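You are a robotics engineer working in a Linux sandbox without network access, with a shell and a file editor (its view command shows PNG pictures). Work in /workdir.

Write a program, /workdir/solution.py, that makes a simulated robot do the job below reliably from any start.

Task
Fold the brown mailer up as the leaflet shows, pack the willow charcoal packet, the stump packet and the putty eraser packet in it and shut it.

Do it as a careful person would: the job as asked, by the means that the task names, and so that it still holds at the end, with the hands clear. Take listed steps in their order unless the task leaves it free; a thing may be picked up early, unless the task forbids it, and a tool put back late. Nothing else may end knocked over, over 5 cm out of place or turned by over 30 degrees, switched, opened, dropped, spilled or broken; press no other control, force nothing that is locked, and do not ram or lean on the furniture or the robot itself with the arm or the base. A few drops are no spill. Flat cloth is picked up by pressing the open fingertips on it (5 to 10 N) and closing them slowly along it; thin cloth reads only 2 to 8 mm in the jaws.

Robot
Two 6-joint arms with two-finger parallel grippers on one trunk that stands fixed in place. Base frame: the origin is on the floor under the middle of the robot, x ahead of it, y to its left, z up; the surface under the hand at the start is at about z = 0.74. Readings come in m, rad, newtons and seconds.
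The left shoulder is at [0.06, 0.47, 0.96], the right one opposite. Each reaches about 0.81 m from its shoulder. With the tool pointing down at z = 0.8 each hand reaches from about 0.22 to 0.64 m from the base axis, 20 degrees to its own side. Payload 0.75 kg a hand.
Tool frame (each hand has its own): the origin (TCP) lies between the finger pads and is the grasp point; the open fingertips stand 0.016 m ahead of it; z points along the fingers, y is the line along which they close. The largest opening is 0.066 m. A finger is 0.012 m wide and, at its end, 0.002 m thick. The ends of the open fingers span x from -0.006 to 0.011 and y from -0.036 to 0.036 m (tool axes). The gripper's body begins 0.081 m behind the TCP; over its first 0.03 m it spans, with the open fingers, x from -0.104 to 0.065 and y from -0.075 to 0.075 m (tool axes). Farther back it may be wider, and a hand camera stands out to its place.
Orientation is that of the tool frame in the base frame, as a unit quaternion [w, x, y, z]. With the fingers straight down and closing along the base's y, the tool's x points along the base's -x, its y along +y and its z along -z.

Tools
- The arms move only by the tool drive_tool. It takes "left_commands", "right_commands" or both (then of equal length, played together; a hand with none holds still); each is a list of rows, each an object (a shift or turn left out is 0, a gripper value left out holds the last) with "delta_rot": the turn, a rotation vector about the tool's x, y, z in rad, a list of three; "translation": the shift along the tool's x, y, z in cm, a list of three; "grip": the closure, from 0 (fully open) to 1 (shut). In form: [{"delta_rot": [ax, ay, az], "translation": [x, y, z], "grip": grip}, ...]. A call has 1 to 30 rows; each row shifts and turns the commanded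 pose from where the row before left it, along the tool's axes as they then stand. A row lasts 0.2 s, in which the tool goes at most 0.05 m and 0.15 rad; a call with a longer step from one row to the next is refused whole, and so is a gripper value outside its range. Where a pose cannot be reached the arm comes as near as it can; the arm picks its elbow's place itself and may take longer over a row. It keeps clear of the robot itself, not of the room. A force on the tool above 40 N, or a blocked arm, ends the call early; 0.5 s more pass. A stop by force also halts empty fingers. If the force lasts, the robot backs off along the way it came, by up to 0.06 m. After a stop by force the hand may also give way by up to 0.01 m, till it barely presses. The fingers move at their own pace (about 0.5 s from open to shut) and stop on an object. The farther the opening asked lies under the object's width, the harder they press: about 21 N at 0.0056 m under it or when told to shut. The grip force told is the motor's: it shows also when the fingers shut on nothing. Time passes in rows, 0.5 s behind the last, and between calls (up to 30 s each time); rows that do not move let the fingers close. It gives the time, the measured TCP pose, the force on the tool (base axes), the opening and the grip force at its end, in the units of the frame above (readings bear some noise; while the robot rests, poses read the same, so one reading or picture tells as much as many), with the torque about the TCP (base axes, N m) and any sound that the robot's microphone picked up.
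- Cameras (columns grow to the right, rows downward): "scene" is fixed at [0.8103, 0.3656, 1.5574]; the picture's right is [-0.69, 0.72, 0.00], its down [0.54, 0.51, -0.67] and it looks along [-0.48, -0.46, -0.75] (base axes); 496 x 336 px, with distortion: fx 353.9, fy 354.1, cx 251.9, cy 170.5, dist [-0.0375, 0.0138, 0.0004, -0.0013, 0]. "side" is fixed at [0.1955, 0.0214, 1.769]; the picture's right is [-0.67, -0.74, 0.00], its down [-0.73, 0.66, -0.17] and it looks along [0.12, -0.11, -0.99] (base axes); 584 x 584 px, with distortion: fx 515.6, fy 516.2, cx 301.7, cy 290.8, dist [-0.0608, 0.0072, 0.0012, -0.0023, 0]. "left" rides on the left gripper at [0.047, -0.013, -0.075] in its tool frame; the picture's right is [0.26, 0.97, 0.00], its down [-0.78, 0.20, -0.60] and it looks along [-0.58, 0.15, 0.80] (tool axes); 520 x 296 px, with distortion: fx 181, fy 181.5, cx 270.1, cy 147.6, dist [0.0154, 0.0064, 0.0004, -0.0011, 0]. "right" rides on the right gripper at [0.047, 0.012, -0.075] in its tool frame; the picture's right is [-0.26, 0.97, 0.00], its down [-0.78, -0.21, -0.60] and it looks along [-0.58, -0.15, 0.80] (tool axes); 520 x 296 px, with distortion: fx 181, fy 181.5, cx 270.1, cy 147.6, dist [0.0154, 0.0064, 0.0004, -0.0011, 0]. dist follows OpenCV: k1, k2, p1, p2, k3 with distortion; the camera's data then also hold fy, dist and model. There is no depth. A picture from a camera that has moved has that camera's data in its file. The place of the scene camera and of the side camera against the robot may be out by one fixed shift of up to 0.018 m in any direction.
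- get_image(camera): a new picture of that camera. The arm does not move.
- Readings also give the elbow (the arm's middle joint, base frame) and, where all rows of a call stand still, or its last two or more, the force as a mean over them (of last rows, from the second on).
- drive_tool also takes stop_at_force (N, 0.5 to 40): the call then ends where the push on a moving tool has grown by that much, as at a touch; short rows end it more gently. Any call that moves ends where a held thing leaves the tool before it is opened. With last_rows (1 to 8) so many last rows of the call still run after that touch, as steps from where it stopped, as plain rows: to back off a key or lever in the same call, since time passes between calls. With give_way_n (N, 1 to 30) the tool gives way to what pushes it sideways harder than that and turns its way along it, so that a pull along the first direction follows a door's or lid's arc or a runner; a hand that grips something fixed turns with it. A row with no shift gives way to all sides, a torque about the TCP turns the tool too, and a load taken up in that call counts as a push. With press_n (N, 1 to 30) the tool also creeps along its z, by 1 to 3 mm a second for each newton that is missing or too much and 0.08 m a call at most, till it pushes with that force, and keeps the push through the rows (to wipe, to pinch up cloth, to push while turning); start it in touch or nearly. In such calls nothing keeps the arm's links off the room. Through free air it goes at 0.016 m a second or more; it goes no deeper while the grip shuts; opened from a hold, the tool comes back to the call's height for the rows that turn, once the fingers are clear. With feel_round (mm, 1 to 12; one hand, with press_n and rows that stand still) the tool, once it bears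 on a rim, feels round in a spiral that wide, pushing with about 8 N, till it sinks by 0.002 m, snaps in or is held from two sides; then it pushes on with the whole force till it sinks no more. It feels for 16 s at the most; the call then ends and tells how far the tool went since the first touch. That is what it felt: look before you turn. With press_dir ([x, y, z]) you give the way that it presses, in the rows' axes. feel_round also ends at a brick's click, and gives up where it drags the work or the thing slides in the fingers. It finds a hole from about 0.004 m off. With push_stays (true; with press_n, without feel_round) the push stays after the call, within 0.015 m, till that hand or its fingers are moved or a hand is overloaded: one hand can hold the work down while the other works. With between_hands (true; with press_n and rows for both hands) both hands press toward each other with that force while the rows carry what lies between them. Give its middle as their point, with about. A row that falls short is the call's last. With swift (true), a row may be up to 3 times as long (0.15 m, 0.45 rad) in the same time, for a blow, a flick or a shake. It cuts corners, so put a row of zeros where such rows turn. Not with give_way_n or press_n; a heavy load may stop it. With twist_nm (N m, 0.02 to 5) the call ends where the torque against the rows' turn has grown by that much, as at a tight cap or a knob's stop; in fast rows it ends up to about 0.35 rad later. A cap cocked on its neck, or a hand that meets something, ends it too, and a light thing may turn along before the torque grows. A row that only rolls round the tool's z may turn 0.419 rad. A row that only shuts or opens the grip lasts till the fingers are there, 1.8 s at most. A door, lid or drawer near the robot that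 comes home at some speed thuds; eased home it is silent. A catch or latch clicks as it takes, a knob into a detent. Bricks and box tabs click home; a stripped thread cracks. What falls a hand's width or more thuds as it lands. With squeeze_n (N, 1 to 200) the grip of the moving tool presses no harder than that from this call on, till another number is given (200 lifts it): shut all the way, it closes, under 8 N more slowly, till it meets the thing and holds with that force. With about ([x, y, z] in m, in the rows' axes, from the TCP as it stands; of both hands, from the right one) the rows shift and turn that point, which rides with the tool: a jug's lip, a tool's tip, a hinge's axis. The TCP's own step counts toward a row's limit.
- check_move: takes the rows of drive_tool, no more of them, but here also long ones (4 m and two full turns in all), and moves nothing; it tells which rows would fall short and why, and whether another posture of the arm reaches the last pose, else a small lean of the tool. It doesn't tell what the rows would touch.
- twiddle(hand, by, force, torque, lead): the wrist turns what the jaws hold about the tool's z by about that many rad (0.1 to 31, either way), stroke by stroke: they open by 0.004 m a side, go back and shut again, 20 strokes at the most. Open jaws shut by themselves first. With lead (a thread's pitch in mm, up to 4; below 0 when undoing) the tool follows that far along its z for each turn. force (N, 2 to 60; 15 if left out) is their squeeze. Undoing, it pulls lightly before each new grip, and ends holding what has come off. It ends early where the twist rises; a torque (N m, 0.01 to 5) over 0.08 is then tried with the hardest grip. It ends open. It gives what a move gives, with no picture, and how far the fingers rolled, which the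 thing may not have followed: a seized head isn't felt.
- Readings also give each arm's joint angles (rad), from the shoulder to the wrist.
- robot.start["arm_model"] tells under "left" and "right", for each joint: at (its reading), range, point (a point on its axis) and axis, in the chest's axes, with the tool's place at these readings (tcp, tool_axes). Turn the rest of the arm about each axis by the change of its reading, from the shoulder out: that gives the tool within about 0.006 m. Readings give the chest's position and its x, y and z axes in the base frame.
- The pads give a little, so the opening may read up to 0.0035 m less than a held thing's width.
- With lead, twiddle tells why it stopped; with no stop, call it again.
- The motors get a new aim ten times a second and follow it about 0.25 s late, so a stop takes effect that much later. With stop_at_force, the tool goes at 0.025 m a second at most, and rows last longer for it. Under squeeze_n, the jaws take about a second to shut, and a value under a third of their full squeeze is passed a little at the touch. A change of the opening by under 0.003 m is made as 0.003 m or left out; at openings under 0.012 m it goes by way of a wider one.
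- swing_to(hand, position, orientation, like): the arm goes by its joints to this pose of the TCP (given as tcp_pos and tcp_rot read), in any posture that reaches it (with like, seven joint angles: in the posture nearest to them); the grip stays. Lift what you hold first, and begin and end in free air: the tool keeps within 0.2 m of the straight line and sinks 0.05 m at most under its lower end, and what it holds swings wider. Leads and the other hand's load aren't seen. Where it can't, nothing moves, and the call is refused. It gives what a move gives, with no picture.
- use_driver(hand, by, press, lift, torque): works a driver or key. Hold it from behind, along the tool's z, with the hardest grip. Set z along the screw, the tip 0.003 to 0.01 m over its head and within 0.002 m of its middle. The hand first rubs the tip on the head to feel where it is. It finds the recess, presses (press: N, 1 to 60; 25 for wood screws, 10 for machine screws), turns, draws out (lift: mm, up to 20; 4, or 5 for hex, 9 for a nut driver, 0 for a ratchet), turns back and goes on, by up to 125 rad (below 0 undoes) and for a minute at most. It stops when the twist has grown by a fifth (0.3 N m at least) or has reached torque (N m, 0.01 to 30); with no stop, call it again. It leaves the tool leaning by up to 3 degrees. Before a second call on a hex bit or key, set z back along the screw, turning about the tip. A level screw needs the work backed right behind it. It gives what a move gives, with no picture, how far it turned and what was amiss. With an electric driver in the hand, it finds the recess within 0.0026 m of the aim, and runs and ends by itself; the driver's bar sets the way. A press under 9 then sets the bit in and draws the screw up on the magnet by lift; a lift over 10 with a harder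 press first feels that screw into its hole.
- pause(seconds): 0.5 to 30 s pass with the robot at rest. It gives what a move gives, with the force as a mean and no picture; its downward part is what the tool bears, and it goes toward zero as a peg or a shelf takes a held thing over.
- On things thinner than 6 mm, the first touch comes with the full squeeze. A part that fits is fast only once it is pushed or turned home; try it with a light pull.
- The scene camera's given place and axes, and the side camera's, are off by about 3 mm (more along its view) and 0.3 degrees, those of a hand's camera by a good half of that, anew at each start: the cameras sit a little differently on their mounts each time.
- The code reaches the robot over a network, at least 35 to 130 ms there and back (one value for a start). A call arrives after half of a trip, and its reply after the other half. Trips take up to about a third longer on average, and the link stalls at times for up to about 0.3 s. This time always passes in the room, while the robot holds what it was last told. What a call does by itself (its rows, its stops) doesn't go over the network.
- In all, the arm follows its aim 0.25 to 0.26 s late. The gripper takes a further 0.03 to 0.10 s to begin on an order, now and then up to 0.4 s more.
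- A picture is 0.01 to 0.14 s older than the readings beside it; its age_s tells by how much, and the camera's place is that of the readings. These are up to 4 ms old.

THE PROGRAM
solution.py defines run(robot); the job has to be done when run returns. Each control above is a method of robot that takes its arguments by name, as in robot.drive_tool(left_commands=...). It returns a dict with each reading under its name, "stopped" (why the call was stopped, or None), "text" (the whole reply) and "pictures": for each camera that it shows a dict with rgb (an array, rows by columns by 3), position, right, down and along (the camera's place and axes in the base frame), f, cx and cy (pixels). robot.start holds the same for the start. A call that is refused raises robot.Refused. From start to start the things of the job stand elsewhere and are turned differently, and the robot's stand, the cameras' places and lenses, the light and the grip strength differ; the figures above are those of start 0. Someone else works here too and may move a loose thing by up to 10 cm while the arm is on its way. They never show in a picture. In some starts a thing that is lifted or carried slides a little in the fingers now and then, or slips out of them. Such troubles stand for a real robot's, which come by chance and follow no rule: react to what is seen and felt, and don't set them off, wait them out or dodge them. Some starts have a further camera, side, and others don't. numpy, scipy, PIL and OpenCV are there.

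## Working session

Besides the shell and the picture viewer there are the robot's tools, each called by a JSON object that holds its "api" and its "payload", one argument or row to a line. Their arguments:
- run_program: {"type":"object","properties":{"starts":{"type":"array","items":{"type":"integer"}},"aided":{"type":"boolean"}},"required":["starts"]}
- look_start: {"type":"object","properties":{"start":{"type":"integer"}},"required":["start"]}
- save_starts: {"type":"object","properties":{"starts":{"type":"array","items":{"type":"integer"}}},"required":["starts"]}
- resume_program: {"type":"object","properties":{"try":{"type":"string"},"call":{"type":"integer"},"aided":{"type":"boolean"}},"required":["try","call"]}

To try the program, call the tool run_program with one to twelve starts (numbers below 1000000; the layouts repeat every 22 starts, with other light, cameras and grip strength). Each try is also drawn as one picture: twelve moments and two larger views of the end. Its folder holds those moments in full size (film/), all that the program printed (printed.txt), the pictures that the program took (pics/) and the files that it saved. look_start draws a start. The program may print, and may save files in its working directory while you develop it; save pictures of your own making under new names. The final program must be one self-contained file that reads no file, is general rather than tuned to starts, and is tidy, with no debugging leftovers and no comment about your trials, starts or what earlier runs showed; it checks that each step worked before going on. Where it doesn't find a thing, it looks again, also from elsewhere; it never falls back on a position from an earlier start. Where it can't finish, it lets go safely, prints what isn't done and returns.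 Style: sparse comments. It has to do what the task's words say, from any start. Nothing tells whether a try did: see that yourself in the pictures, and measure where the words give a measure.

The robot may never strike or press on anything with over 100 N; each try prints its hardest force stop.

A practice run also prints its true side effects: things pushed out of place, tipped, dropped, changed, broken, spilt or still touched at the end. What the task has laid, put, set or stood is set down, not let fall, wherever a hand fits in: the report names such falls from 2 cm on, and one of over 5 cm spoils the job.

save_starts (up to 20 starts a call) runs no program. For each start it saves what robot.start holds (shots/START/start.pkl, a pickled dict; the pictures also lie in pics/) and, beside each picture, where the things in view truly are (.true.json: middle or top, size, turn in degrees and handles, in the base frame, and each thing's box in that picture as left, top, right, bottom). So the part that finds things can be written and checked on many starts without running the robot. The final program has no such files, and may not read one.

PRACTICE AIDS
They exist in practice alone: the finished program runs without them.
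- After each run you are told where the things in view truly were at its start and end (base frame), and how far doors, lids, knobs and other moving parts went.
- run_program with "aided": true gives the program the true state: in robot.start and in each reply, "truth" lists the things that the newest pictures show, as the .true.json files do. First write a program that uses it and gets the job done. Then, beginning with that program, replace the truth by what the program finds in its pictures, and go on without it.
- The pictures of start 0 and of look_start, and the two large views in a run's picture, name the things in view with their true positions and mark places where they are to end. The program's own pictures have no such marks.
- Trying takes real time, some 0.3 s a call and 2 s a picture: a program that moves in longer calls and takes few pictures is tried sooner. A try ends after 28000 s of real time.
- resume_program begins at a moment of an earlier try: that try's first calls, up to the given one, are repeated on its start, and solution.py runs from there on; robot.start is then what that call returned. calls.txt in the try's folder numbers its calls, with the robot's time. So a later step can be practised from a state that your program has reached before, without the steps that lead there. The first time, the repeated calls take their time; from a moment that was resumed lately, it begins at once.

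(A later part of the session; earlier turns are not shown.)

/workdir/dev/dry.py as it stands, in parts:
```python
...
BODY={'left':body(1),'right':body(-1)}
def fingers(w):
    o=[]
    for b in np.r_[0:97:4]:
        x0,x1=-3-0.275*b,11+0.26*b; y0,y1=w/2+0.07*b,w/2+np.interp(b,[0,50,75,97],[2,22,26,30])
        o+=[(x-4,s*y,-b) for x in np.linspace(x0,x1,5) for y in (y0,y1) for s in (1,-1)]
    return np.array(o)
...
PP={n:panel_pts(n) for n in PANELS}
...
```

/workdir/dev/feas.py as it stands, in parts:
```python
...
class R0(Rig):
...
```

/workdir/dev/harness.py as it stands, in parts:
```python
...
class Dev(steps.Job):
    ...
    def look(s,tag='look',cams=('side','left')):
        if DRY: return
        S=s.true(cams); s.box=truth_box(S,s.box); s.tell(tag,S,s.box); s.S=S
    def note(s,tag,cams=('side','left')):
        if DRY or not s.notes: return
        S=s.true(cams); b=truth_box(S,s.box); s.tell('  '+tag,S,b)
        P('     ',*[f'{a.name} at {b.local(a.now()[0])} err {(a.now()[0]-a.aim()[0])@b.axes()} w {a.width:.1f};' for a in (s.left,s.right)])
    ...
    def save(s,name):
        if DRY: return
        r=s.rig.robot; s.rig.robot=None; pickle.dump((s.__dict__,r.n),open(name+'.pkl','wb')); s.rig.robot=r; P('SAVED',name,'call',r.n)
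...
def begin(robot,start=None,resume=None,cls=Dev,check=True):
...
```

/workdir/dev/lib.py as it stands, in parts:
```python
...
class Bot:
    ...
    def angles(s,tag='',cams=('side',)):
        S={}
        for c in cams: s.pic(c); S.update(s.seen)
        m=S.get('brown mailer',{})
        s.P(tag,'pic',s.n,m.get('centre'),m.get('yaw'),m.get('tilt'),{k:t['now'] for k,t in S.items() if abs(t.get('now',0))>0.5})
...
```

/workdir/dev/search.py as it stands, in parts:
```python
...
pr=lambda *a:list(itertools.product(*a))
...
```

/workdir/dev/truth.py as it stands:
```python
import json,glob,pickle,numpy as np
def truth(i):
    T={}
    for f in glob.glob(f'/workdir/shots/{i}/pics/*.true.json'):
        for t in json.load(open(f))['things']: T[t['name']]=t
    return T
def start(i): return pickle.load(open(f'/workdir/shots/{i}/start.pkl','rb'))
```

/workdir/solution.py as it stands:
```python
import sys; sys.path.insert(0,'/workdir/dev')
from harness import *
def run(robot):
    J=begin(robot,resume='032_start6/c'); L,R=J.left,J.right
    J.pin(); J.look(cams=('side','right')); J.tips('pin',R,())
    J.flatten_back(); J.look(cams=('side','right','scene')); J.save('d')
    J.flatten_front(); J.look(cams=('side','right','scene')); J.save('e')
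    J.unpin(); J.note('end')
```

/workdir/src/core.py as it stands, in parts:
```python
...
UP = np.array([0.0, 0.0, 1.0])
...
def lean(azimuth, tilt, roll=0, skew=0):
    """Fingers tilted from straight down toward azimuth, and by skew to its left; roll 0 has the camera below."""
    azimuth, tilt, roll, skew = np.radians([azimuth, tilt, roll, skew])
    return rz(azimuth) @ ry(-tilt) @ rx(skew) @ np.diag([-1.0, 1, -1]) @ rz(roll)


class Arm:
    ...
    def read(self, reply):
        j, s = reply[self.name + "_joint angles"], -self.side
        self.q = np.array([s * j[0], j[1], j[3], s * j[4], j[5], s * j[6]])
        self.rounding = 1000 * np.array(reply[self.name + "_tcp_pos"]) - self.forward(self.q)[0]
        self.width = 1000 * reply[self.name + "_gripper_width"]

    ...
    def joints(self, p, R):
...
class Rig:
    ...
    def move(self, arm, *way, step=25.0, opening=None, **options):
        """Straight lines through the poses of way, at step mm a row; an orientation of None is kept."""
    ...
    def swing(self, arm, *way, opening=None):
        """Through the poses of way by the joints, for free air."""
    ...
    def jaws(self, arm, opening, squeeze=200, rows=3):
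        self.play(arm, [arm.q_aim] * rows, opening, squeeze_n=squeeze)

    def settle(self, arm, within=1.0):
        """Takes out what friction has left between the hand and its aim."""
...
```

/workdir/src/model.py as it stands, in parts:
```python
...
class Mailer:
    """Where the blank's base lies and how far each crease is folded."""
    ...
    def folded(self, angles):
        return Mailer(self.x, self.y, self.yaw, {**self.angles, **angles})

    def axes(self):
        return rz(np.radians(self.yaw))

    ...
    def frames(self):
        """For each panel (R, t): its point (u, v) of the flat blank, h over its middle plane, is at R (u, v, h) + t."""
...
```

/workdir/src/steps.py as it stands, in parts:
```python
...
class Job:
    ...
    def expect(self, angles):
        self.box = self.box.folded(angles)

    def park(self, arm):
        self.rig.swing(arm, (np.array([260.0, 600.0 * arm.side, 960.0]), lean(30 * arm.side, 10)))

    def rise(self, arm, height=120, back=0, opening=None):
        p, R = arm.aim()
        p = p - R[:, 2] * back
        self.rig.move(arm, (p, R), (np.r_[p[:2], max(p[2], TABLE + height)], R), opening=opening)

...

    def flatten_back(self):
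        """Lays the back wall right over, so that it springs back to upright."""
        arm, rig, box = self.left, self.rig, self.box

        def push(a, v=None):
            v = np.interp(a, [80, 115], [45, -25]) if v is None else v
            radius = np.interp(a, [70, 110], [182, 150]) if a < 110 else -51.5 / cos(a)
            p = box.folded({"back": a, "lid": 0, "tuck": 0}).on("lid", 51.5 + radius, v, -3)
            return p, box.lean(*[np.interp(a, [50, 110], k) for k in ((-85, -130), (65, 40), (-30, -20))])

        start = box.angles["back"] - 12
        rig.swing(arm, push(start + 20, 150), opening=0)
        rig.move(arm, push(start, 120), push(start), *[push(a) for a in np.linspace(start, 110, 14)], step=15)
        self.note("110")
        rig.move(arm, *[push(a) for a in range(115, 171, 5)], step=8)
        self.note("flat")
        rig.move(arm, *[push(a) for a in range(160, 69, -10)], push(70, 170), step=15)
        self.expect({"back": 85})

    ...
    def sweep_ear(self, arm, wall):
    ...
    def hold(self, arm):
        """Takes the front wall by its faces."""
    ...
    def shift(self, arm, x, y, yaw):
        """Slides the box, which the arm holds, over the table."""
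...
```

```bash
cd /workdir; cat > /tmp/t.py <<'E'
import sys; sys.path[:0]=['/workdir/src','/workdir/dev']
from search import *
J=Dev(R0()); box=Mailer(385,205,-7)
TT={}
def tree(a):
    if a not in TT:
        F=box.folded({'back':a,'front':17,'left back ear':21}).frames(); N=[n for n in F for _ in PP[n]]
        TT[a]=(KD(np.vstack([PP[n]@F[n][0].T+F[n][1] for n in F])),KD(np.vstack([PP[n]@F[n][0].T+F[n][1] for n in F if n not in('tuck','lid')])))
    return TT[a]
out=[]
for r,v,az,tilt,roll,off in pr((165,175,185),(45,58),(-75,-85,-95,-105),(45,55,65),(0,45,90,135,180,-45,-90,-135),(9,)):
    try:
        R=box.lean(az,tilt,roll); b=box.folded({'back':32-off}); p=b.on('lid',51.5+r,v,-3); q=J.left.joints(p,R)
        q2=J.left.joints(b.on('lid',51.5+r,120,-3),R)
    except Trouble: continue
    X=BODY['left'][0]@R.T+p; f=fingers(0)@R.T+p; T,T2=tree(32)
    c=[T.query(X)[0].min(),T2.query(f)[0].min(),T.query(f)[0].min(),3*np.degrees(1.21-max(q[1],q2[1])),174-np.degrees(abs(q[[3,5]]).max()),X[:,2].min()-TABLE,(648+0.68*np.maximum(0,X[:,2]-768)-X[:,0]).min()]
    out.append((min(c[0],c[1]*1.5,c[2]*3,c[3],c[4],c[5],c[6]),(r,v,az,tilt,roll),np.round(c)))
out.sort(key=lambda t:-t[0])
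for o in out[:12]: print(*o)
E
python3 /tmp/t.py
```

```text
14.053711418958443 (185, 58, -85, 65, 45) [25. 16.  6. 15. 14. 49. 15.]
13.86275656427138 (185, 58, -75, 65, 135) [21.  9.  5. 35. 69. 24. 15.]
12.276580147748064 (175, 58, -85, 65, 90) [24. 13.  4. 20. 22. 40. 12.]
9.40413512398525 (175, 58, -85, 65, 45) [24.  6.  5. 21. 12. 45. 21.]
9.387774281785717 (185, 58, -75, 65, -45) [ 9. 10.  5. 34. 99. 50. 10.]
9.245413624452254 (185, 58, -75, 65, 45) [18.  9.  4. 37.  9. 49. 32.]
7.606084381598933 (165, 58, -95, 55, 90) [34.  9.  3. 15. 16. 57. 15.]
7.469934070199626 (175, 58, -95, 55, 90) [39. 18.  3.  7. 13. 61.  9.]
6.897249758877024 (175, 58, -85, 65, 0) [18. 12.  4. 19. 57. 49.  7.]
6.762071781436681 (165, 58, -95, 55, 0) [28.  9.  2. 13. 63. 64. 11.]
6.448988071544562 (185, 58, -75, 65, 90) [19.  8.  2. 37. 24. 44. 23.]
5.8570974558603615 (185, 45, -85, 65, 90) [16. 18.  2. 15. 19. 44.  7.]
```

```bash
cd /workdir; python3 - <<'E'
s=open('src/steps.py').read()
s=s.replace('((-85, -130), (65, 40), (-30, -20))','((-80, -130), (65, 40), (125, 170))').replace('[182, 150]','[180, 150]').replace('[45, -25]','[58, -25]').replace('box.angles["back"] - 12','box.angles["back"] - 9')
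open('src/steps.py','w').write(s)
E
python3 dev/dry.py 6
```

```text
5 pin  | q4 20  | touches right inner
6 flatten_back  | table 15 lump; leaflet 15 [218. 120.  70.]; lump>left wing 3 [  1. -25.  13.]; lump>left back ear 1 [  1. -25.  23.]; lump>back 2 [  1. -25.  13.] | touches tuck
7 flatten_front  | rail>left wing 20 [ 3. 40. 12.] | touches front
time 63
```

{"api": "resume_program", "payload": {
  "try": "032_start6",
  "call": 102,
  "aided": true
}}

```text
start 6: the program crashed; ended at 171 s after 53 calls; force stops 0; side effects: mailer right inner is still touched; picture: runs/038_start6/film.png
truly, at the start (base frame, m): brown mailer middle [0.311, 0.045, 0.741], turned -90.0 degrees; willow charcoal packet middle [0.506, -0.397, 0.766], turned -151.0 degrees; brown mailer inside top [0.315, 0.045, 0.743], turned -90.0 degrees; stump packet middle [0.464, -0.323, 0.766], turned -151.0 degrees; putty eraser packet middle [0.422, -0.249, 0.766], turned -151.0 degrees; brown mailer front wall middle [0.229, 0.045, 0.741], turned to 0.0 degrees (shut 90.0, open 0.0); brown mailer right front ear middle [0.23, -0.063, 0.741], turned to -0.0 degrees (shut 90.0, open 0.0); brown mailer right outer wall middle [0.311, -0.075, 0.741], turned to -0.0 degrees (shut 90.0, open 0.0); brown mailer right wall top middle [0.311, -0.11, 0.741], turned to -0.0 degrees (shut 90.0, open 0.0); brown mailer back wall middle [0.395, 0.044, 0.741], turned to -0.0 degrees (shut 90.0, open 0.0); brown mailer right back ear middle [0.393, -0.063, 0.741], turned to 0.0 degrees (shut 90.0, open 0.0); brown mailer right inner wall middle [0.311, -0.144, 0.741], turned to -0.0 degrees (shut 90.0, open 0.0); brown mailer left front ear middle [0.23, 0.152, 0.741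], turned to -0.0 degrees (shut 90.0, open 0.0); brown mailer left outer wall middle [0.311, 0.165, 0.741], turned to -0.0 degrees (shut 90.0, open 0.0); brown mailer left back ear middle [0.393, 0.152, 0.741], turned to 0.0 degrees (shut 90.0, open 0.0); brown mailer lid middle [0.476, 0.044, 0.741], turned to -0.0 degrees (shut 90.0, open 0.0)
truly, at the end (base frame, m): brown mailer middle [0.443, 0.193, 0.742], turned -114.0 degrees; willow charcoal packet middle [0.506, -0.397, 0.766], turned -151.0 degrees; brown mailer inside top [0.446, 0.191, 0.743], turned -114.0 degrees; stump packet middle [0.464, -0.323, 0.766], turned -151.0 degrees; putty eraser packet middle [0.422, -0.249, 0.766], turned -151.0 degrees; brown mailer right inner wall middle [0.367, 0.02, 0.741], turned to 0.4 degrees (shut 90.0, open 0.0); brown mailer right wall top middle [0.38, 0.051, 0.741], turned to -0.3 degrees (shut 90.0, open 0.0); brown mailer front wall middle [0.369, 0.225, 0.754], turned to 24.3 degrees (shut 90.0, open 0.0); brown mailer right outer wall middle [0.394, 0.083, 0.742], turned to -0.2 degrees (shut 90.0, open 0.0); brown mailer left front ear middle [0.416, 0.321, 0.761], turned to 20.6 degrees (shut 90.0, open 0.0); brown mailer right back ear middle [0.457, 0.069, 0.77], turned to -4.7 degrees (shut 90.0, open 0.0); brown mailer right front ear middle [0.327, 0.126, 0.754], turned to 0.9 degrees (shut 90.0, open 0.0); brown mailer right lid wing middle [0.481, 0.067, 0.849], turned to 0.7 degrees (shut 90.0, open 0.0); brown mailer left outer wall middle [0.491, 0.303, 0.742], turned to 0.1 degrees (shut 90.0, open 0.0); brown mailer back wall middle [0.499, 0.168, 0.772], turned to 71.7 degrees (shut 90.0, open 0.0); brown mailer left wall top middle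 [0.505, 0.335, 0.742], turned to 0.5 degrees (shut 90.0, open 0.0)
truly, parts that move: brown mailer front wall turns from 90 (shut) to 0 (open) degrees: 0 at the start, 0 to 50.4 on the way, 24.3 at the end; brown mailer right front ear turns from 90 (shut) to 0 (open) degrees: -0 at the start, -0 to 1.2 on the way, 0.9 at the end; brown mailer right outer wall turns from 90 (shut) to 0 (open) degrees: -0 at the start, -0.6 to 2.7 on the way, -0.2 at the end; brown mailer right wall top turns from 90 (shut) to 0 (open) degrees: -0 at the start, -0.4 to 3.5 on the way, -0.3 at the end; brown mailer back wall turns from 90 (shut) to 0 (open) degrees: -0 at the start, -0 to 144.5 on the way, 71.7 at the end; brown mailer right back ear turns from 90 (shut) to 0 (open) degrees: 0 at the start, -14.6 to 0.8 on the way, -4.7 at the end; brown mailer right inner wall turns from 90 (shut) to 0 (open) degrees: -0 at the start, -0 to 3.8 on the way, 0.4 at the end; brown mailer left front ear turns from 90 (shut) to 0 (open) degrees: -0 at the start, -0 to 20.7 on the way, 20.6 at the end
Traceback (most recent call last):
  File "solution.py", line 7, in run
    J.flatten_front(); J.look(cams=('side','right','scene')); J.save('e')
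    ~~~~~~~~~~~~~~~^^
  File "/workdir/src/steps.py", line 168, in flatten_front
    rig.move(arm, *[push(a, 0, 20) for a in range(170, 89, -8)], push(85, -10, 20), step=8)
    ~~~~~~~~^^^^^^^^^^^^^^^^^^^^^^^^^^^^^^^^^^^^^^^^^^^^^^^^^^^^^^^^^^^^^^^^^^^^^^^^^^^^^^^
  File "/workdir/src/core.py", line 181, in move
    self.play(arm, joints, opening, **options)
    ~~~~~~~~~^^^^^^^^^^^^^^^^^^^^^^^^^^^^^^^^^
  File "/workdir/src/core.py", line 168, in play
    raise Trouble(f"the {arm.name} arm was held up: {reply['stopped']}")
core.Trouble: the left arm was held up: stopped in row 7 (left hand): the held thing left the tool; the commanded pose is now the measured one
```

```bash
cd /workdir; d=$(ls -d runs/* | tail -1); echo $d; cat $d/log.txt; ls $d/pics/*.png | xargs -n1 basename | tr '\n' ' '
```

```text
runs/038_start6
look #114 t122 (381.4 205.7 -7.4) front=17 back=32 Lfrontear=21 Lbackear=22 Lwing=1 Rfrontear=1 Rbackear=1 z 0.742 tilt 0
    pin #114 (381.4 205.7 -7.4) front=17 back=32 Lfrontear=21 Lbackear=22 Lwing=1 Rfrontear=1 Rbackear=1 tips [ -32.  -186.4    6.9] [  33.9 -187.     6.9] w 65.9 err [ 4.3 11.6  2.1] F [-9.1, -15.5, 27.8] 0.0
  110 #122 t137 (381.7 206.8 -7.3) front=17 back=106 lid=7 Lfrontear=21 Lbackear=21 Lwing=1 Rfrontear=1 Router=1 z 0.743 tilt 1
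      left at [  2.4 -14.9 143.2] err [-0.2 -0.6 -0.7] w 0.0; right at [   0.9 -185.5    7. ] err [ 5.1 13.9  2.2] w 65.9;
  flat #126 t142 (382.0 207.8 -7.3) front=17 back=144 lid=2 Lfrontear=21 Lbackear=-14 Lwing=1 Rfrontear=1 Rbackear=-14 z 0.741 tilt 0
      left at [ 13.2 -30.8  33. ] err [13.  -3.7 19.5] w 0.0; right at [   1.3 -186.3    6.8] err [ 5.3 14.2  2. ] w 65.9;
look #133 t150 (368.6 213.4 -3.2) front=17 back=74 lid=1 Lfrontear=21 Lbackear=-3 Lwing=1 Rfrontear=1 Rbackear=-4 z 0.742 tilt 0
SAVED d call 133
    down #140 (369.0 213.9 -3.4) front=17 back=74 lid=1 Lfrontear=21 Lbackear=-3 Lwing=1 Ltop=1 Rfrontear=1 Rbackear=-4 tips [-118.    32.     8.1] [-53.3  32.9  20.7] w 65.9 err [1.  1.7 0.1] F [-4.8, 3.0, 5.3] 0.1
    80 #143 (397.5 209.2 -10.9) front=38 back=73 lid=1 Lfrontear=21 Lbackear=-3 Lwing=1 Ltop=1 Rfrontear=1 Rbackear=-5 Rtop=3 Rinner=3 tips [-98.6  25.2  43.4] [-34.1  32.5  55.2] w 65.9 err [-6.7 -6.  -2.9] F [-10.2, 1.7, 0.7] 0.7
  120 #149 t164 (416.7 205.6 -15.9) front=50 back=72 lid=1 Lfrontear=21 Lbackear=-3 Lwing=1 Ltop=1 Rfrontear=1 Rbackear=-5 Router=2 z 0.747 tilt 3
      left at [-78.3  27.6  41.7] err [-4.3 -1.8 -2.4] w 20.3; right at [  -0.3 -183.     6.8] err [ 7.7 23.3  2. ] w 65.9;
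  flat #153 t168 (443.2 192.6 -23.9) front=26 back=72 lid=1 Lfrontear=21 Lbackear=-3 Lwing=1 Ltop=1 Rfrontear=1 Rbackear=-5 z 0.742 tilt 0
      left at [-88.4  30.6  13.8] err [-0.7  3.3  2.1] w 22.6; right at [  -1.7 -179.7    6.6] err [ 7.  24.5  1.8] w 65.9;
  call 155 ['stopped in row 7 (left hand): the held thing left the tool; the commanded pose is now the measured one']
122_left.png 134_side.png 135_right.png 144_side.png 145_left.png 149_side.png 150_left.png 156_side.png 157_right.png 158_scene.png 165_left.png 169_left.png 174_side.png 175_left.png 178_side.png 179_left.png 
```

```bash
cd /workdir
cat > /tmp/t.py <<'E'
import sys; sys.path[:0]=['/workdir/src','/workdir/dev']
from search import *
J=Dev(R0()); L=J.left; B=BODY['left'][0][::3]
def ev(box,a,e,skew,roll):
    b=box.folded({'front':a,'left front ear':e}); Rr,t=b.frames()['left front ear']; p=Rr@[-78,109,0]+t; R=Rr@lean(-90+skew,90,roll)
    try: q=L.joints(p,R)
    except Trouble: return None
    X=B@R.T+p; w=p-R[:,2]*216
    return min(X[:,2].min()-TABLE-6,np.hypot(np.maximum(X[:,0]-177,0),np.maximum(X[:,2]-833,0)).min()-20,np.hypot(max(w[0]-177,0),max(w[2]-833,0))-60,122-np.degrees(q[4]),174-np.degrees(abs(q[[3,5]]).max())),q
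for st in ((375,200,-7),(375,200,-25),(375,200,15),(400,200,-7),(430,200,-7),(430,200,15),(430,200,-25)):
    box=Mailer(*st); out=[]
    for skew,roll in pr(range(0,61,10),(-90,90)):
        o=[]
        for a in range(0,121,10):
            c=[(r[0],e) for e in range(-20,81,10) if (r:=ev(box,a,e,skew,roll))]
            if not c or max(c)[0]<3: break
            o.append('%d:%d(%d)'%(a,max(c)[1],max(c)[0]))
        out.append((len(o),skew,roll,o))
    out.sort(key=lambda t:-t[0]); print(st)
    for o in out[:2]: print('   ',o[1],o[2],*o[3])
E
python3 /tmp/t.py
```

```text
(375, 200, -7)
    20 -90 0:50(22) 10:70(43) 20:80(65) 30:70(78) 40:70(66) 50:70(52) 60:80(31) 70:80(4)
    30 -90 0:50(4) 10:70(25) 20:80(48) 30:80(71) 40:70(78) 50:60(68) 60:70(53) 70:80(30)
(375, 200, -25)
    50 -90 0:70(11) 10:60(37) 20:60(55) 30:60(76) 40:70(95) 50:70(82) 60:50(71) 70:50(59) 80:50(46) 90:80(25) 100:-20(33) 110:-20(39) 120:-20(42)
    40 -90 0:60(36) 10:60(52) 20:70(70) 30:70(91) 40:80(82) 50:60(68) 60:50(58) 70:60(45) 80:80(28)
(375, 200, 15)
    0 90 0:80(6) 10:80(20) 20:80(14) 30:50(21) 40:40(13) 50:80(10) 60:80(11)
    0 -90 0:80(19) 10:80(43) 20:80(67) 30:80(55) 40:80(31) 50:80(5)
(400, 200, -7)
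    40 -90 0:60(7) 10:50(32) 20:70(54) 30:80(78) 40:70(89) 50:60(77) 60:60(65) 70:70(50) 80:80(28)
    10 90 0:50(13) 10:60(33) 20:50(30) 30:40(26) 40:40(14) 50:30(6) 60:80(6) 70:70(8)
(430, 200, -7)
    50 -90 0:80(5) 10:50(15) 20:50(29) 30:80(89) 40:70(100) 50:60(87) 60:50(77) 70:50(65) 80:60(48) 90:80(25) 100:-20(33) 110:-20(39) 120:-20(42)
    20 90 0:70(20) 10:60(43) 20:50(36) 30:40(28) 40:30(21) 50:30(7) 60:80(6) 70:70(10) 80:60(12)
(430, 200, 15)
    40 -90 0:70(5) 10:80(24) 20:80(51) 30:80(75) 40:70(92) 50:60(85) 60:70(72) 70:80(54) 80:80(28)
    10 90 0:80(3) 10:80(31) 20:50(28) 30:40(30) 40:40(19) 50:80(15) 60:80(15) 70:80(17)
(430, 200, -25)
    40 90 0:80(19) 10:70(46) 20:60(58) 30:40(41) 40:30(25) 50:10(15) 60:-10(3) 70:30(6) 80:10(18) 90:0(31) 100:-20(38) 110:-20(43) 120:-20(46)
    50 -90 0:60(22) 10:60(44) 20:70(69) 30:80(90) 40:80(91) 50:80(76) 60:40(66) 70:40(55) 80:40(42) 90:50(25) 100:-20(33) 110:-20(39) 120:-20(42)
```

```bash
cd /workdir; cat > /tmp/t.py <<'E'
import sys; sys.path[:0]=['/workdir/src','/workdir/dev']
from search import *
J=Dev(R0()); L=J.left; B=BODY['left'][0][::3]
def raw(p,R):
    w=p-R@FINGERTIP-R[:,2]*HAND-L.shoulder; d=np.linalg.norm(w)
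    if not 150<d<599: return None
    q0=np.arctan2(w[1],w[0]); q1=np.arctan2(np.hypot(w[0],w[1]),w[2])-ELBOW_SKEW-np.arccos((UPPER_ARM**2+d*d-FOREARM**2)/(2*UPPER_ARM*d))
    q2=np.pi+ELBOW_SKEW-np.arccos((UPPER_ARM**2+FOREARM**2-d*d)/(2*UPPER_ARM*FOREARM)); M=(rz(q0)@ry(q1+q2-np.pi/2)).T@R@FLANGE.T
    return np.array([q0,q1,q2,np.arctan2(M[1,0],-M[2,0]),np.arccos(M[0,0]),np.arctan2(M[0,1],M[0,2])])
def ev(box,wall,a,e,skew,roll):
    g=1 if wall=='back' else -1; ear=f'left {wall} ear'; b=box.folded({wall:a,ear:e}); Rr,t=b.frames()[ear]; p=Rr@[g*82,107,0]+t; R=Rr@lean(-90-g*skew,90,roll)
    q=raw(p,R)
    if q is None: return None
    X=B@R.T+p; w=p-R[:,2]*216
    return min(X[:,2].min()-TABLE-6,np.hypot(np.maximum(X[:,0]-177,0),np.maximum(X[:,2]-833,0)).min()-20,np.hypot(max(w[0]-177,0),max(w[2]-833,0))-60,(648+0.68*np.maximum(0,X[:,2]-768)-X[:,0]).min(),3*np.degrees(1.21-q[1])),np.degrees(q)
for wall in ('back','front'):
  for st in ((375,200,-7),):
    box=Mailer(*st)
    for skew,roll in pr((30,40,50),(-90,90)):
        o=[]
        for a,e in ((0,55),(30,45),(60,25),(90,0),(120,-10),(140,-25),(160,-40)):
            r=ev(box,wall,a,e,skew,roll); o.append('%3d:%4.0f[%4.0f%4.0f%5.0f]'%(a,r[0],*r[1][3:]) if r else '--')
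        print(wall,st[2],skew,roll,*o)
E
python3 /tmp/t.py
```

```text
back -7 30 -90   0:  23[ -31  91   16]  30:  53[ -44  62   51]  60:  39[ -66  60  106]  90:  17[ -66  69  147] 120:  14[ -75  63 -173] 140:  25[ -75  55 -150] 160:  32[ -88  43 -121]
back -7 30 90   0:  35[ -31  91 -163]  30:  49[ -44  61 -128]  60:   8[ -66  59  -73]  90: -23[ -66  69  -32] 120: -15[ -74  63    7] 140:  13[ -75  56   29] 160:  32[ -86  43   58]
back -7 40 -90   0:  -1[ -30 106   12]  30:  54[ -35  72   43]  60:  55[ -53  59   93]  90:  36[ -61  61  140] 120:  31[ -79  52 -173] 140:  32[ -87  46 -143] 160:  26[-112  39 -101]
back -7 40 90   0:  13[ -30 105 -167]  30:  55[ -35  72 -136]  60:  31[ -54  59  -86]  90:   3[ -61  61  -39] 120:   9[ -78  52    7] 140:  23[ -86  46   37] 160:  31[-109  39   77]
back -7 50 -90 --  30:  48[ -29  84   37]  60:  68[ -41  62   81]  90:  54[ -53  53  131] 120:  47[ -84  40 -173] 140:  37[-105  37 -131] 160:  19[-139  41  -81]
back -7 50 90   0: -26[ -31 123 -173]  30:  53[ -29  83 -142]  60:  53[ -42  61  -98]  90:  29[ -53  54  -48] 120:  33[ -83  41    7] 140:  32[-103  37   48] 160:  27[-136  40   98]
front -7 30 -90   0:  -0[-145  46  127]  30:  49[ -77  39   49]  60:   8[ -64  59   13]  90: -23[ -70  64  -16] 120: -13[ -62  68  -55] 140:  13[ -58  63  -86] 160:  32[ -46  64 -122]
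front -7 30 90   0: -20[-147  48  -51]  30:  10[ -79  39 -130]  60:  32[ -64  59 -167]  90:  17[ -70  64  163] 120:  23[ -62  68  123] 140:  26[ -58  64   93] 160:  32[ -46  65   57]
front -7 40 -90 --  30:  42[-101  32   67]  60:  32[ -69  48   14]  90:   3[ -67  55  -23] 120:   9[ -53  64  -66] 140:  23[ -47  66  -97] 160:  31[ -38  72 -129]
front -7 40 90 --  30:  -9[-103  32 -111]  60:  49[ -69  48 -167]  90:  36[ -67  55  156] 120:  39[ -54  65  113] 140:  32[ -48  66   82] 160:  26[ -38  73   50]
front -7 50 -90 --  30:  25[-134  32   92]  60:  55[ -76  37   15]  90:  29[ -62  47  -33] 120:  31[ -44  63  -76] 140:  32[ -38  70 -106] 160:  27[ -32  82 -135]
front -7 50 90 --  30: -20[-137  32  -86]  60:  44[ -77  37 -165]  90:  54[ -62  47  146] 120:  53[ -44  63  103] 140:  37[ -38  71   73] 160:  19[ -32  82   45]
```

```bash
cd /workdir; python3 - <<'E'
s=open('src/steps.py').read()
a=s.index('    def flatten_back(self):')
s=s[:a]+'''    def fold_wall(self, wall):
        """Takes the wall's left ear by its faces and lays the wall right over, so that it springs back to upright."""
        arm, rig, box = self.left, self.rig, self.box
        ear, (g, skew, roll) = f"left {wall} ear", (1, 42, 90) if wall == "back" else (-1, 42, -90)

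        def grasp(a):
            R, t = box.folded({wall: a, ear: np.interp(a, [0, 60, 100, 165], [50, 35, 0, -42])}).frames()[ear]
            return R @ [82 * g, 107, 0] + t - UP * np.interp(a, [30, 90], [0, 1.5]), R @ lean(-90 - g * skew, 90, roll)

        start = box.angles[wall]
        p, R = grasp(start)
        aside = box.axes() @ [0, 38, 0]
        rig.swing(arm, (p + aside + UP * 90, R), opening=36)
        rig.move(arm, (p + aside + UP * 2, R))
        rig.settle(arm)
        rig.move(arm, (p + UP, R), step=8)
        rig.jaws(arm, 0, rows=1)
        self.note("ear held")
        rig.move(arm, *[grasp(a) for a in np.linspace(start, 90, 16)[1:]], step=15)
        self.note("90")
        for top in (125, 145, 165):
            rig.move(arm, *[grasp(a) for a in np.linspace(start if 0 else {125: 90}.get(top, top - 20), top, 6)[1:]], step=15)
            self.note(str(top))
        rig.move(arm, *[grasp(a) for a in np.linspace(165, 85, 14)[1:]], step=15)
        rig.jaws(arm, 36, rows=1)
        self.rise(arm, back=70)
        self.expect({wall: 85})

'''+s[a:]
open('src/steps.py','w').write(s)
E
cat > solution.py <<'E'
import sys; sys.path.insert(0,'/workdir/dev')
from harness import *
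def run(robot):
    J=begin(robot,resume='032_start6/b'); L,R=J.left,J.right
    J.look(); J.fold_wall('back'); J.look(cams=('side','left','scene')); J.save('d')
E
python3 dev/dry.py 6; head -30 runs/032_start6/log.txt | cut -c1-150 | grep -v '^    '
```

```text
time 0
look #53 t52 (374.9 222.5 -8.7) Lfrontear=19 z 0.742 tilt 0
look #68 t72 (373.5 219.3 -10.0) Lfrontear=19 Lbackear=19 z 0.742 tilt 0
SAVED b call 68
  ear held #77 t81 (374.2 208.6 -8.4) Lfrontear=36 Lbackear=19 Lwing=1 Rfrontear=1 z 0.742 tilt 0
  wall up #80 t84 (371.2 207.9 -10.5) front=41 Lfrontear=42 Lbackear=19 Lwing=1 Rfrontear=1 z 0.741 tilt 0
look #85 t89 (374.7 207.6 -9.7) front=17 Lfrontear=21 Lbackear=19 Lwing=1 Rfrontear=1 z 0.742 tilt 0
  ear held #94 t98 (374.0 196.9 -10.0) front=17 Lfrontear=21 Lbackear=44 Lwing=1 Rfrontear=1 Rbackear=1 z 0.742 tilt 0
  wall up #97 t104 (377.4 197.8 -7.0) front=17 back=77 Lfrontear=21 Lbackear=42 Lwing=1 Rfrontear=1 Rbackear=1 z 0.741 tilt 0
look #102 t110 (374.4 196.2 -6.7) front=17 back=32 Lfrontear=21 Lbackear=22 Lwing=1 Rfrontear=1 z 0.742 tilt 0
SAVED c call 102Traceback (most recent call last):
  File "/workdir/dev/dry.py", line 89, in <module>
    try: runpy.run_path(a[0] if a else '/workdir/solution.py')['run'](F)
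         ~~~~~~~~~~~~~~~~~~~~~~~~~~~~~~~~~~~~~~~~~~~~~~~~~~~~~~~~~~~~^^^
  File "/workdir/solution.py", line 5, in run
    J.look(); J.fold_wall('back'); J.look(cams=('side','left','scene')); J.save('d')
              ~~~~~~~~~~~^^^^^^^^
  File "/workdir/src/steps.py", line 135, in fold_wall
    rig.swing(arm, (p + aside + UP * 90, R), opening=36)
    ~~~~~~~~~^^^^^^^^^^^^^^^^^^^^^^^^^^^^^^^^^^^^^^^^^^^
  File "/workdir/src/core.py", line 187, in swing
    q = arm.joints(p, R)
  File "/workdir/src/core.py", line 123, in joints
    raise Trouble(f"the {self.name} arm cannot reach {np.round(p)} with its joints at {np.round(q, 2)}")
core.Trouble: the left arm cannot reach [478. 340. 848.] with its joints at [-0.1  1.1  0.6 -0.6  2.3 -2.9]
```

```bash
cd /workdir; python3 - <<'E'
s=open('src/steps.py').read()
s=s.replace('''        def grasp(a):
            R, t = box.folded({wall: a, ear: np.interp''','''        def grasp(a, skew=skew):
            R, t = box.folded({wall: a, ear: np.interp''')
s=s.replace('''        aside = box.axes() @ [0, 38, 0]
        rig.swing(arm, (p + aside + UP * 90, R), opening=36)
''','''        aside = box.axes() @ [0, 38, 0]
        rig.swing(arm, (p + aside + UP * 70, grasp(start, skew - 15)[1]), opening=36)
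''')
open('src/steps.py','w').write(s)
E
python3 dev/dry.py 6
```

```text
5 fold_wall  | -q4 20 ; roll 18  | touches 
time 6Traceback (most recent call last):
  File "/workdir/dev/dry.py", line 89, in <module>
    try: runpy.run_path(a[0] if a else '/workdir/solution.py')['run'](F)
         ~~~~~~~~~~~~~~~~~~~~~~~~~~~~~~~~~~~~~~~~~~~~~~~~~~~~~~~~~~~~^^^
  File "/workdir/solution.py", line 5, in run
    J.look(); J.fold_wall('back'); J.look(cams=('side','left','scene')); J.save('d')
              ~~~~~~~~~~~^^^^^^^^
  File "/workdir/src/steps.py", line 136, in fold_wall
    rig.move(arm, (p + aside + UP * 2, R))
    ~~~~~~~~^^^^^^^^^^^^^^^^^^^^^^^^^^^^^^
  File "/workdir/src/core.py", line 177, in move
    joints += [arm.joints(p0 + (p - p0) * k / n, R0 @ turn(spin * k / n)) for k in range(1, n + 1)]
               ~~~~~~~~~~^^^^^^^^^^^^^^^^^^^^^^^^^^^^^^^^^^^^^^^^^^^^^^^^
  File "/workdir/src/core.py", line 123, in joints
    raise Trouble(f"the {self.name} arm cannot reach {np.round(p)} with its joints at {np.round(q, 2)}")
core.Trouble: the left arm cannot reach [478. 340. 760.] with its joints at [-0.1  1.3  0.5 -0.5  2.2 -2.8]
```

```bash
cd /workdir; python3 - <<'E'
s=open('src/steps.py').read()
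s=s.replace('(1, 42, 90) if wall == "back" else (-1, 42, -90)','(1, 48, 90) if wall == "back" else (-1, 48, -90)').replace('[0, 60, 100, 165], [50, 35, 0, -42]','[0, 30, 60, 100, 165], [50, 40, 30, 0, -42]')
open('src/steps.py','w').write(s)
E
cat > solution.py <<'E'
import sys; sys.path.insert(0,'/workdir/dev')
from harness import *
def run(robot):
    J=begin(robot,resume='032_start6/c'); L,R=J.left,J.right
    J.fold_wall('back'); J.look(cams=('side','left','scene')); J.save('d')
    J.fold_wall('front'); J.look(cams=('side','left','scene')); J.save('e')
E
python3 dev/dry.py 6
```

```text
5 fold_wall  | cam>left wing 3 [ 70. 102.  30.] | touches left back ear
6 fold_wall  | near -14 ; cam>left wing 1 [-33. 104.  26.]; motor>left wing 3 [-27. 102.  23.]; rail>left wing 3 [-26. 101.  22.] | touches left front ear
time 54
```

{"api": "resume_program", "payload": {
  "try": "032_start6",
  "call": 102,
  "aided": true
}}

```text
start 6: the program ran to its end; ended at 173 s after 80 calls; force stops 0; side effects: none; picture: runs/039_start6/film.png
truly, at the start (base frame, m): brown mailer middle [0.311, 0.045, 0.741], turned -90.0 degrees; willow charcoal packet middle [0.506, -0.397, 0.766], turned -151.0 degrees; brown mailer inside top [0.315, 0.045, 0.743], turned -90.0 degrees; stump packet middle [0.464, -0.323, 0.766], turned -151.0 degrees; putty eraser packet middle [0.422, -0.249, 0.766], turned -151.0 degrees; brown mailer front wall middle [0.229, 0.045, 0.741], turned to 0.0 degrees (shut 90.0, open 0.0); brown mailer right front ear middle [0.23, -0.063, 0.741], turned to -0.0 degrees (shut 90.0, open 0.0); brown mailer right outer wall middle [0.311, -0.075, 0.741], turned to -0.0 degrees (shut 90.0, open 0.0); brown mailer right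 wall top middle [0.311, -0.11, 0.741], turned to -0.0 degrees (shut 90.0, open 0.0); brown mailer back wall middle [0.395, 0.044, 0.741], turned to -0.0 degrees (shut 90.0, open 0.0); brown mailer right back ear middle [0.393, -0.063, 0.741], turned to 0.0 degrees (shut 90.0, open 0.0); brown mailer right inner wall middle [0.311, -0.144, 0.741], turned to -0.0 degrees (shut 90.0, open 0.0); brown mailer left front ear middle [0.23, 0.152, 0.741], turned to -0.0 degrees (shut 90.0, open 0.0); brown mailer left outer wall middle [0.311, 0.165, 0.741], turned to -0.0 degrees (shut 90.0, open 0.0); brown mailer left back ear middle [0.393, 0.152, 0.741], turned to 0.0 degrees (shut 90.0, open 0.0); brown mailer lid middle [0.476, 0.044, 0.741], turned to -0.0 degrees (shut 90.0, open 0.0)
truly, at the end (base frame, m): brown mailer middle [0.378, 0.174, 0.741], turned -92.0 degrees; willow charcoal packet middle [0.506, -0.397, 0.766], turned -151.0 degrees; brown mailer inside top [0.382, 0.174, 0.743], turned -92.0 degrees; stump packet middle [0.464, -0.323, 0.766], turned -151.0 degrees; putty eraser packet middle [0.422, -0.249, 0.766], turned -151.0 degrees; brown mailer left front ear middle [0.328, 0.284, 0.771], turned to 1.4 degrees (shut 90.0, open 0.0); brown mailer left inner wall middle [0.386, 0.363, 0.743], turned to 0.4 degrees (shut 90.0, open 0.0); brown mailer left wall top middle [0.384, 0.329, 0.742], turned to 1.0 degrees (shut 90.0, open 0.0); brown mailer left outer wall middle [0.383, 0.294, 0.742], turned to 0.6 degrees (shut 90.0, open 0.0); brown mailer left lid wing middle [0.468, 0.268, 0.85], turned to -27.5 degrees (shut 90.0, open 0.0); brown mailer left back ear middle [0.442, 0.279, 0.77], turned to -1.1 degrees (shut 90.0, open 0.0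); brown mailer front wall middle [0.323, 0.176, 0.772], turned to 82.2 degrees (shut 90.0, open 0.0); brown mailer lid middle [0.454, 0.171, 0.852], turned to 5.2 degrees (shut 90.0, open 0.0); brown mailer back wall middle [0.438, 0.172, 0.772], turned to 75.5 degrees (shut 90.0, open 0.0); brown mailer tuck flap middle [0.466, 0.171, 0.928], turned to -0.0 degrees (shut 90.0, open 0.0); brown mailer right front ear middle [0.315, 0.069, 0.771], turned to -9.5 degrees (shut 90.0, open 0.0)
truly, parts that move: brown mailer front wall turns from 90 (shut) to 0 (open) degrees: 0 at the start, 0 to 147.9 on the way, 82.2 at the end; brown mailer right front ear turns from 90 (shut) to 0 (open) degrees: -0 at the start, -24.3 to 1 on the way, -9.5 at the end; brown mailer right outer wall turns from 90 (shut) to 0 (open) degrees: -0 at the start, -0 to 0.2 on the way, 0.2 at the end; brown mailer right wall top turns from 90 (shut) to 0 (open) degrees: -0 at the start, -0 to -0 on the way, -0 at the end; brown mailer back wall turns from 90 (shut) to 0 (open) degrees: -0 at the start, -0 to 148.5 on the way, 75.5 at the end; brown mailer right back ear turns from 90 (shut) to 0 (open) degrees: 0 at the start, -25.5 to 0.8 on the way, -10.6 at the end; brown mailer right inner wall turns from 90 (shut) to 0 (open) degrees: -0 at the start, -0 to -0 on the way, -0 at the end; brown mailer left front ear turns from 90 (shut) to 0 (open) degrees: -0 at the start, -26 to 42 on the way, 1.4 at the end
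```

```bash
cd /workdir; d=$(ls -d runs/* | tail -1); echo $d; cat $d/log.txt | cut -c1-170; ls $d/pics/*.png | xargs -n1 basename | tr '\n' ' '
```

```text
runs/039_start6
  ear held #116 t122 (372.7 191.3 -6.3) front=17 back=32 Lfrontear=21 Lbackear=39 Lwing=1 Rfrontear=1 Rbackear=1 z 0.742 tilt 0
      left at [ 71.1 104.3  31.3] err [-0.7 -2.2  0.9] w 2.0; right at [ -24.5 -798.4  218.8] err [ 1.4  0.5 -1.2] w 65.9;
  90 #120 t126 (373.9 193.0 -6.5) front=17 back=88 lid=-1 Lfrontear=21 Lbackear=8 Lwing=-4 Rfrontear=1 Rbackear=1 z 0.742 tilt 0
      left at [ 48.8 109.1  33.4] err [-0.2 -0.8  3. ] w 2.0; right at [ -21.5 -800.3  218.8] err [ 1.4  0.5 -1.2] w 65.9;
  125 #124 t129 (374.3 193.4 -6.4) front=17 back=124 Lfrontear=21 Lbackear=-15 Lwing=-29 Rfrontear=1 Rbackear=1 z 0.742 tilt 0
      left at [ 37.3 108.5  31.6] err [-2.3 -0.1  3.2] w 2.0; right at [ -24.3 -800.7  218.8] err [ 1.4  0.5 -1.2] w 65.9;
  145 #128 t131 (377.2 193.5 -4.9) front=17 back=141 lid=4 Lfrontear=21 Lbackear=-28 Lwing=-41 Rfrontear=1 Rbackear=-7 z 0.742 tilt 0
      left at [ 31.9 106.9  30.5] err [-1.1  1.3  4.4] w 2.0; right at [ -47.8 -800.1  218.8] err [ 1.4  0.5 -1.2] w 65.9;
  165 #132 t133 (378.8 194.1 -4.1) front=17 back=148 lid=20 Lfrontear=21 Lbackear=-30 Lwing=-51 Rfrontear=1 Rbackear=-25 z 0.741 tilt 0
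      left at [ 29.5 107.7  28. ] err [3.6 5.8 6. ] w 5.1; right at [ -59.8 -800.2  218.8] err [ 1.4  0.5 -1.2] w 65.9;
look #141 t141 (389.8 185.8 1.3) front=16 back=80 lid=6 Lfrontear=20 Lbackear=-1 Lwing=-28 Ltop=1 Rfrontear=1 z 0.741 tilt 0
SAVED d call 141
  ear held #157 t153 (393.1 183.0 2.2) front=12 back=77 lid=5 Lfrontear=42 Lbackear=-1 Lwing=-28 Ltop=1 Rfrontear=1 z 0.742 tilt 1
      left at [-76.8 104.8  22.7] err [ 1.1  0.  -3.1] w 2.3; right at [-161.3 -777.1  218.9] err [ 1.4  0.3 -1.1] w 65.9;
  90 #161 t157 (393.3 183.2 4.0) front=89 back=77 lid=5 Lfrontear=10 Lbackear=-1 Lwing=-28 Ltop=1 Rfrontear=1 z 0.741 tilt 0
      left at [-48.4 112.5  28.6] err [-1.7  0.7 -1.8] w 2.0; right at [-186.6 -771.7  218.9] err [ 1.4  0.2 -1.1] w 65.9;
  125 #165 t160 (392.0 183.6 3.8) front=126 back=77 lid=5 Lfrontear=-12 Lbackear=-1 Lwing=-28 Ltop=1 Rfrontear=1 z 0.741 tilt 0
      left at [-40.5 112.8  26. ] err [-4.   2.8 -2.4] w 2.0; right at [-181.7 -773.   218.9] err [ 1.4  0.3 -1.1] w 65.9;
  145 #169 t162 (392.1 183.6 3.8) front=142 back=77 lid=5 Lfrontear=-22 Lbackear=-1 Lwing=-28 Ltop=1 Rfrontear=-8 z 0.742 tilt 0
      left at [-36.9 111.7  25. ] err [-6.8  3.9 -1.2] w 2.3; right at [-182.7 -772.8  218.9] err [ 1.4  0.3 -1.1] w 65.9;
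  165 #173 t164 (398.1 182.2 4.3) front=148 back=77 lid=5 Lfrontear=-26 Lbackear=-1 Lwing=-28 Ltop=1 Rfrontear=-24 z 0.742 tilt 0
      left at [-36.1 111.8  24.5] err [-7.5  5.   2.5] w 5.5; right at [-194.6 -769.5  218.9] err [ 1.4  0.2 -1.1] w 65.9;
look #182 t172 (378.4 174.1 -2.2) front=82 back=76 lid=5 Lfrontear=1 Lbackear=-1 Lwing=-28 Ltop=1 Rfrontear=-10 z 0.741 tilt 0
SAVED e call 182
122_left.png 137_side.png 138_left.png 141_side.png 142_left.png 146_side.png 147_left.png 150_side.png 151_left.png 154_side.png 155_left.png 163_side.png 164_left.png 165_scene.png 181_side.png 182_left.png 185_side.png 186_left.png 190_side.png 191_left.png 194_side.png 195_left.png 198_side.png 199_left.png 207_side.png 208_left.png 209_scene.png 
```

```bash
cd /workdir
cat > solution.py <<'E'
import sys; sys.path.insert(0,'/workdir/dev')
from harness import *
def run(robot):
    J=begin(robot,resume='039_start6/e'); L,R=J.left,J.right
    J.park(L); J.hold(R); J.look(cams=('side','right')); J.note('held',())
    J.shift(R,375,165,0); J.look(cams=('side','right')); J.save('f')
    J.sweep_ear(L,'back'); J.look()
    J.sweep_ear(L,'front'); J.look(); J.save('g')
E
python3 dev/dry.py 6
```

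```text
5 hold  |  | touches front
6 shift  |  | touches front
7 sweep_ear  | roll 16  | touches left back ear
8 sweep_ear  | roll 5  | touches left front ear,front
time 40
```

{"api": "resume_program", "payload": {
  "try": "039_start6",
  "call": 182,
  "aided": true
}}

```text
start 6: the program ran to its end; ended at 215 s after 42 calls; force stops 0; side effects: mailer front is still touched; picture: runs/040_start6/film.png
truly, at the start (base frame, m): brown mailer middle [0.311, 0.045, 0.741], turned -90.0 degrees; willow charcoal packet middle [0.506, -0.397, 0.766], turned -151.0 degrees; brown mailer inside top [0.315, 0.045, 0.743], turned -90.0 degrees; stump packet middle [0.464, -0.323, 0.766], turned -151.0 degrees; putty eraser packet middle [0.422, -0.249, 0.766], turned -151.0 degrees; brown mailer front wall middle [0.229, 0.045, 0.741], turned to 0.0 degrees (shut 90.0, open 0.0); brown mailer right front ear middle [0.23, -0.063, 0.741], turned to -0.0 degrees (shut 90.0, open 0.0); brown mailer right outer wall middle [0.311, -0.075, 0.741], turned to -0.0 degrees (shut 90.0, open 0.0); brown mailer right wall top middle [0.311, -0.11, 0.741], turned to -0.0 degrees (shut 90.0, open 0.0); brown mailer back wall middle [0.395, 0.044, 0.741], turned to -0.0 degrees (shut 90.0, open 0.0); brown mailer right back ear middle [0.393, -0.063, 0.741], turned to 0.0 degrees (shut 90.0, open 0.0); brown mailer right inner wall middle [0.311, -0.144, 0.741], turned to -0.0 degrees (shut 90.0, open 0.0); brown mailer left front ear middle [0.23, 0.152, 0.741], turned to -0.0 degrees (shut 90.0, open 0.0); brown mailer left outer wall middle [0.311, 0.165, 0.741], turned to -0.0 degrees (shut 90.0, open 0.0); brown mailer left back ear middle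 [0.393, 0.152, 0.741], turned to 0.0 degrees (shut 90.0, open 0.0); brown mailer lid middle [0.476, 0.044, 0.741], turned to -0.0 degrees (shut 90.0, open 0.0)
truly, at the end (base frame, m): brown mailer middle [0.375, 0.16, 0.743], turned -91.0 degrees; willow charcoal packet middle [0.506, -0.397, 0.766], turned -151.0 degrees; brown mailer inside top [0.379, 0.16, 0.745], turned -91.0 degrees; stump packet middle [0.464, -0.323, 0.766], turned -151.0 degrees; putty eraser packet middle [0.422, -0.249, 0.766], turned -151.0 degrees; brown mailer front wall middle [0.324, 0.162, 0.776], turned to 87.9 degrees (shut 90.0, open 0.0); brown mailer right front ear middle [0.318, 0.054, 0.775], turned to -9.4 degrees (shut 90.0, open 0.0); brown mailer right outer wall middle [0.373, 0.04, 0.743], turned to 0.1 degrees (shut 90.0, open 0.0); brown mailer right wall top middle [0.372, 0.006, 0.743], turned to 0.1 degrees (shut 90.0, open 0.0); brown mailer back wall middle [0.439, 0.159, 0.771], turned to 68.5 degrees (shut 90.0, open 0.0); brown mailer left inner wall middle [0.379, 0.349, 0.745], turned to 0.4 degrees (shut 90.0, open 0.0); brown mailer right back ear middle [0.44, 0.052, 0.767], turned to -10.6 degrees (shut 90.0, open 0.0); brown mailer left wall top middle [0.378, 0.315, 0.744], turned to 1.0 degrees (shut 90.0, open 0.0); brown mailer left front ear middle [0.327, 0.269, 0.775], turned to 3.8 degrees (shut 90.0, open 0.0); brown mailer right lid wing middle [0.465, 0.058, 0.847], turned to 0.7 degrees (shut 90.0, open 0.0); brown mailer right inner wall middle [0.371, -0.028, 0.744], turned to 0.0 degrees (shut 90.0, open 0.0)
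truly, parts that move: brown mailer front wall turns from 90 (shut) to 0 (open) degrees: 0 at the start, 0 to 147.9 on the way, 87.9 at the end; brown mailer right front ear turns from 90 (shut) to 0 (open) degrees: -0 at the start, -24.3 to 1 on the way, -9.4 at the end; brown mailer right outer wall turns from 90 (shut) to 0 (open) degrees: -0 at the start, -0 to 0.2 on the way, 0.1 at the end; brown mailer right wall top turns from 90 (shut) to 0 (open) degrees: -0 at the start, -0 to 0.1 on the way, 0.1 at the end; brown mailer back wall turns from 90 (shut) to 0 (open) degrees: -0 at the start, -0 to 148.5 on the way, 68.5 at the end; brown mailer right back ear turns from 90 (shut) to 0 (open) degrees: 0 at the start, -25.5 to 0.8 on the way, -10.6 at the end; brown mailer right inner wall turns from 90 (shut) to 0 (open) degrees: -0 at the start, -0 to -0 on the way, 0 at the end; brown mailer left front ear turns from 90 (shut) to 0 (open) degrees: -0 at the start, -26 to 42 on the way, 3.8 at the end
```

```bash
cd /workdir; d=$(ls -d runs/* | tail -1); echo $d; cat $d/log.txt | cut -c1-190; ls $d/pics/*.png | xargs -n1 basename | tr '\n' ' '
```

```text
runs/040_start6
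look #192 t186 (379.7 174.7 -2.1) front=89 back=74 lid=5 Lfrontear=1 Lbackear=-1 Lwing=-28 Ltop=1 Rfrontear=-9 Rbackear=-11 z 0.742 tilt 0
  held #192 t186 (379.7 174.7 -2.1) front=89 back=74 lid=5 Lfrontear=1 Lbackear=-1 Lwing=-28 Ltop=1 Rfrontear=-9 Rbackear=-11 z 0 tilt None
      left at [-141.8  421.9  217.2] err [-6.6  1.3 -2.8] w 35.9; right at [-53.1 -41.8  46.2] err [0.8 0.7 0.2] w 2.3;
look #196 t188 (370.4 164.6 0.3) front=90 back=74 lid=5 Lfrontear=1 Lbackear=-1 Lwing=-28 Ltop=1 Rfrontear=-9 Rbackear=-11 z 0.742 tilt 0
SAVED f call 196
  ear #204 t199 (373.2 160.3 -1.0) front=90 back=68 lid=5 Lfrontear=1 Lbackear=135 Lwing=-27 Ltop=1 Rfrontear=-9 Rbackear=-11 z 0.742 tilt 0
      left at [30.3 64.3 27.2] err [ -5.9   1.6 -10.1] w 0.0; right at [-51.9 -41.3  47.2] err [-0.5 -2.5  1.2] w 2.3;
look #210 t203 (373.4 160.7 -0.8) front=90 back=68 lid=5 Lfrontear=1 Lbackear=73 Lwing=-27 Ltop=1 Rfrontear=-9 Rbackear=-11 z 0.742 tilt 1
  ear #218 t210 (396.4 146.4 -7.2) front=89 back=68 lid=5 Lfrontear=7 Lbackear=69 Lwing=-27 Ltop=1 Rfrontear=-9 Rbackear=-11 z 0.743 tilt 1
      left at [-67.5  66.3  27.4] err [-5.5  1.2 -5.7] w 0.0; right at [-52.9 -41.7  49. ] err [18.8 -8.5  3. ] w 2.7;
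look #224 t215 (375.6 160.3 -1.3) front=88 back=68 lid=5 Lfrontear=4 Lbackear=73 Lwing=-27 Ltop=1 Rfrontear=-9 Rbackear=-11 z 0.743 tilt 2
SAVED g call 224
210_scene.png 220_side.png 221_right.png 224_side.png 225_right.png 233_side.png 234_left.png 239_side.png 240_left.png 248_side.png 249_left.png 255_side.png 256_left.png 
```

```bash
cd /workdir; d=runs/040_start6; python3 - <<'E'
import cv2,numpy as np
d='/workdir/runs/040_start6/pics/'
a=[cv2.resize(cv2.imread(d+f'{n}_side.png')[290:560,20:320],None,fx=1.73,fy=1.73) for n in (233,248)]
b=[cv2.imread(d+f'{n}_left.png') for n in (234,249)]
cv2.imwrite('/workdir/v/a.png',np.vstack([np.hstack([cv2.resize(x,(520,467)) for x in a]),np.hstack(b)]))
E
```

```text
(no output)
```

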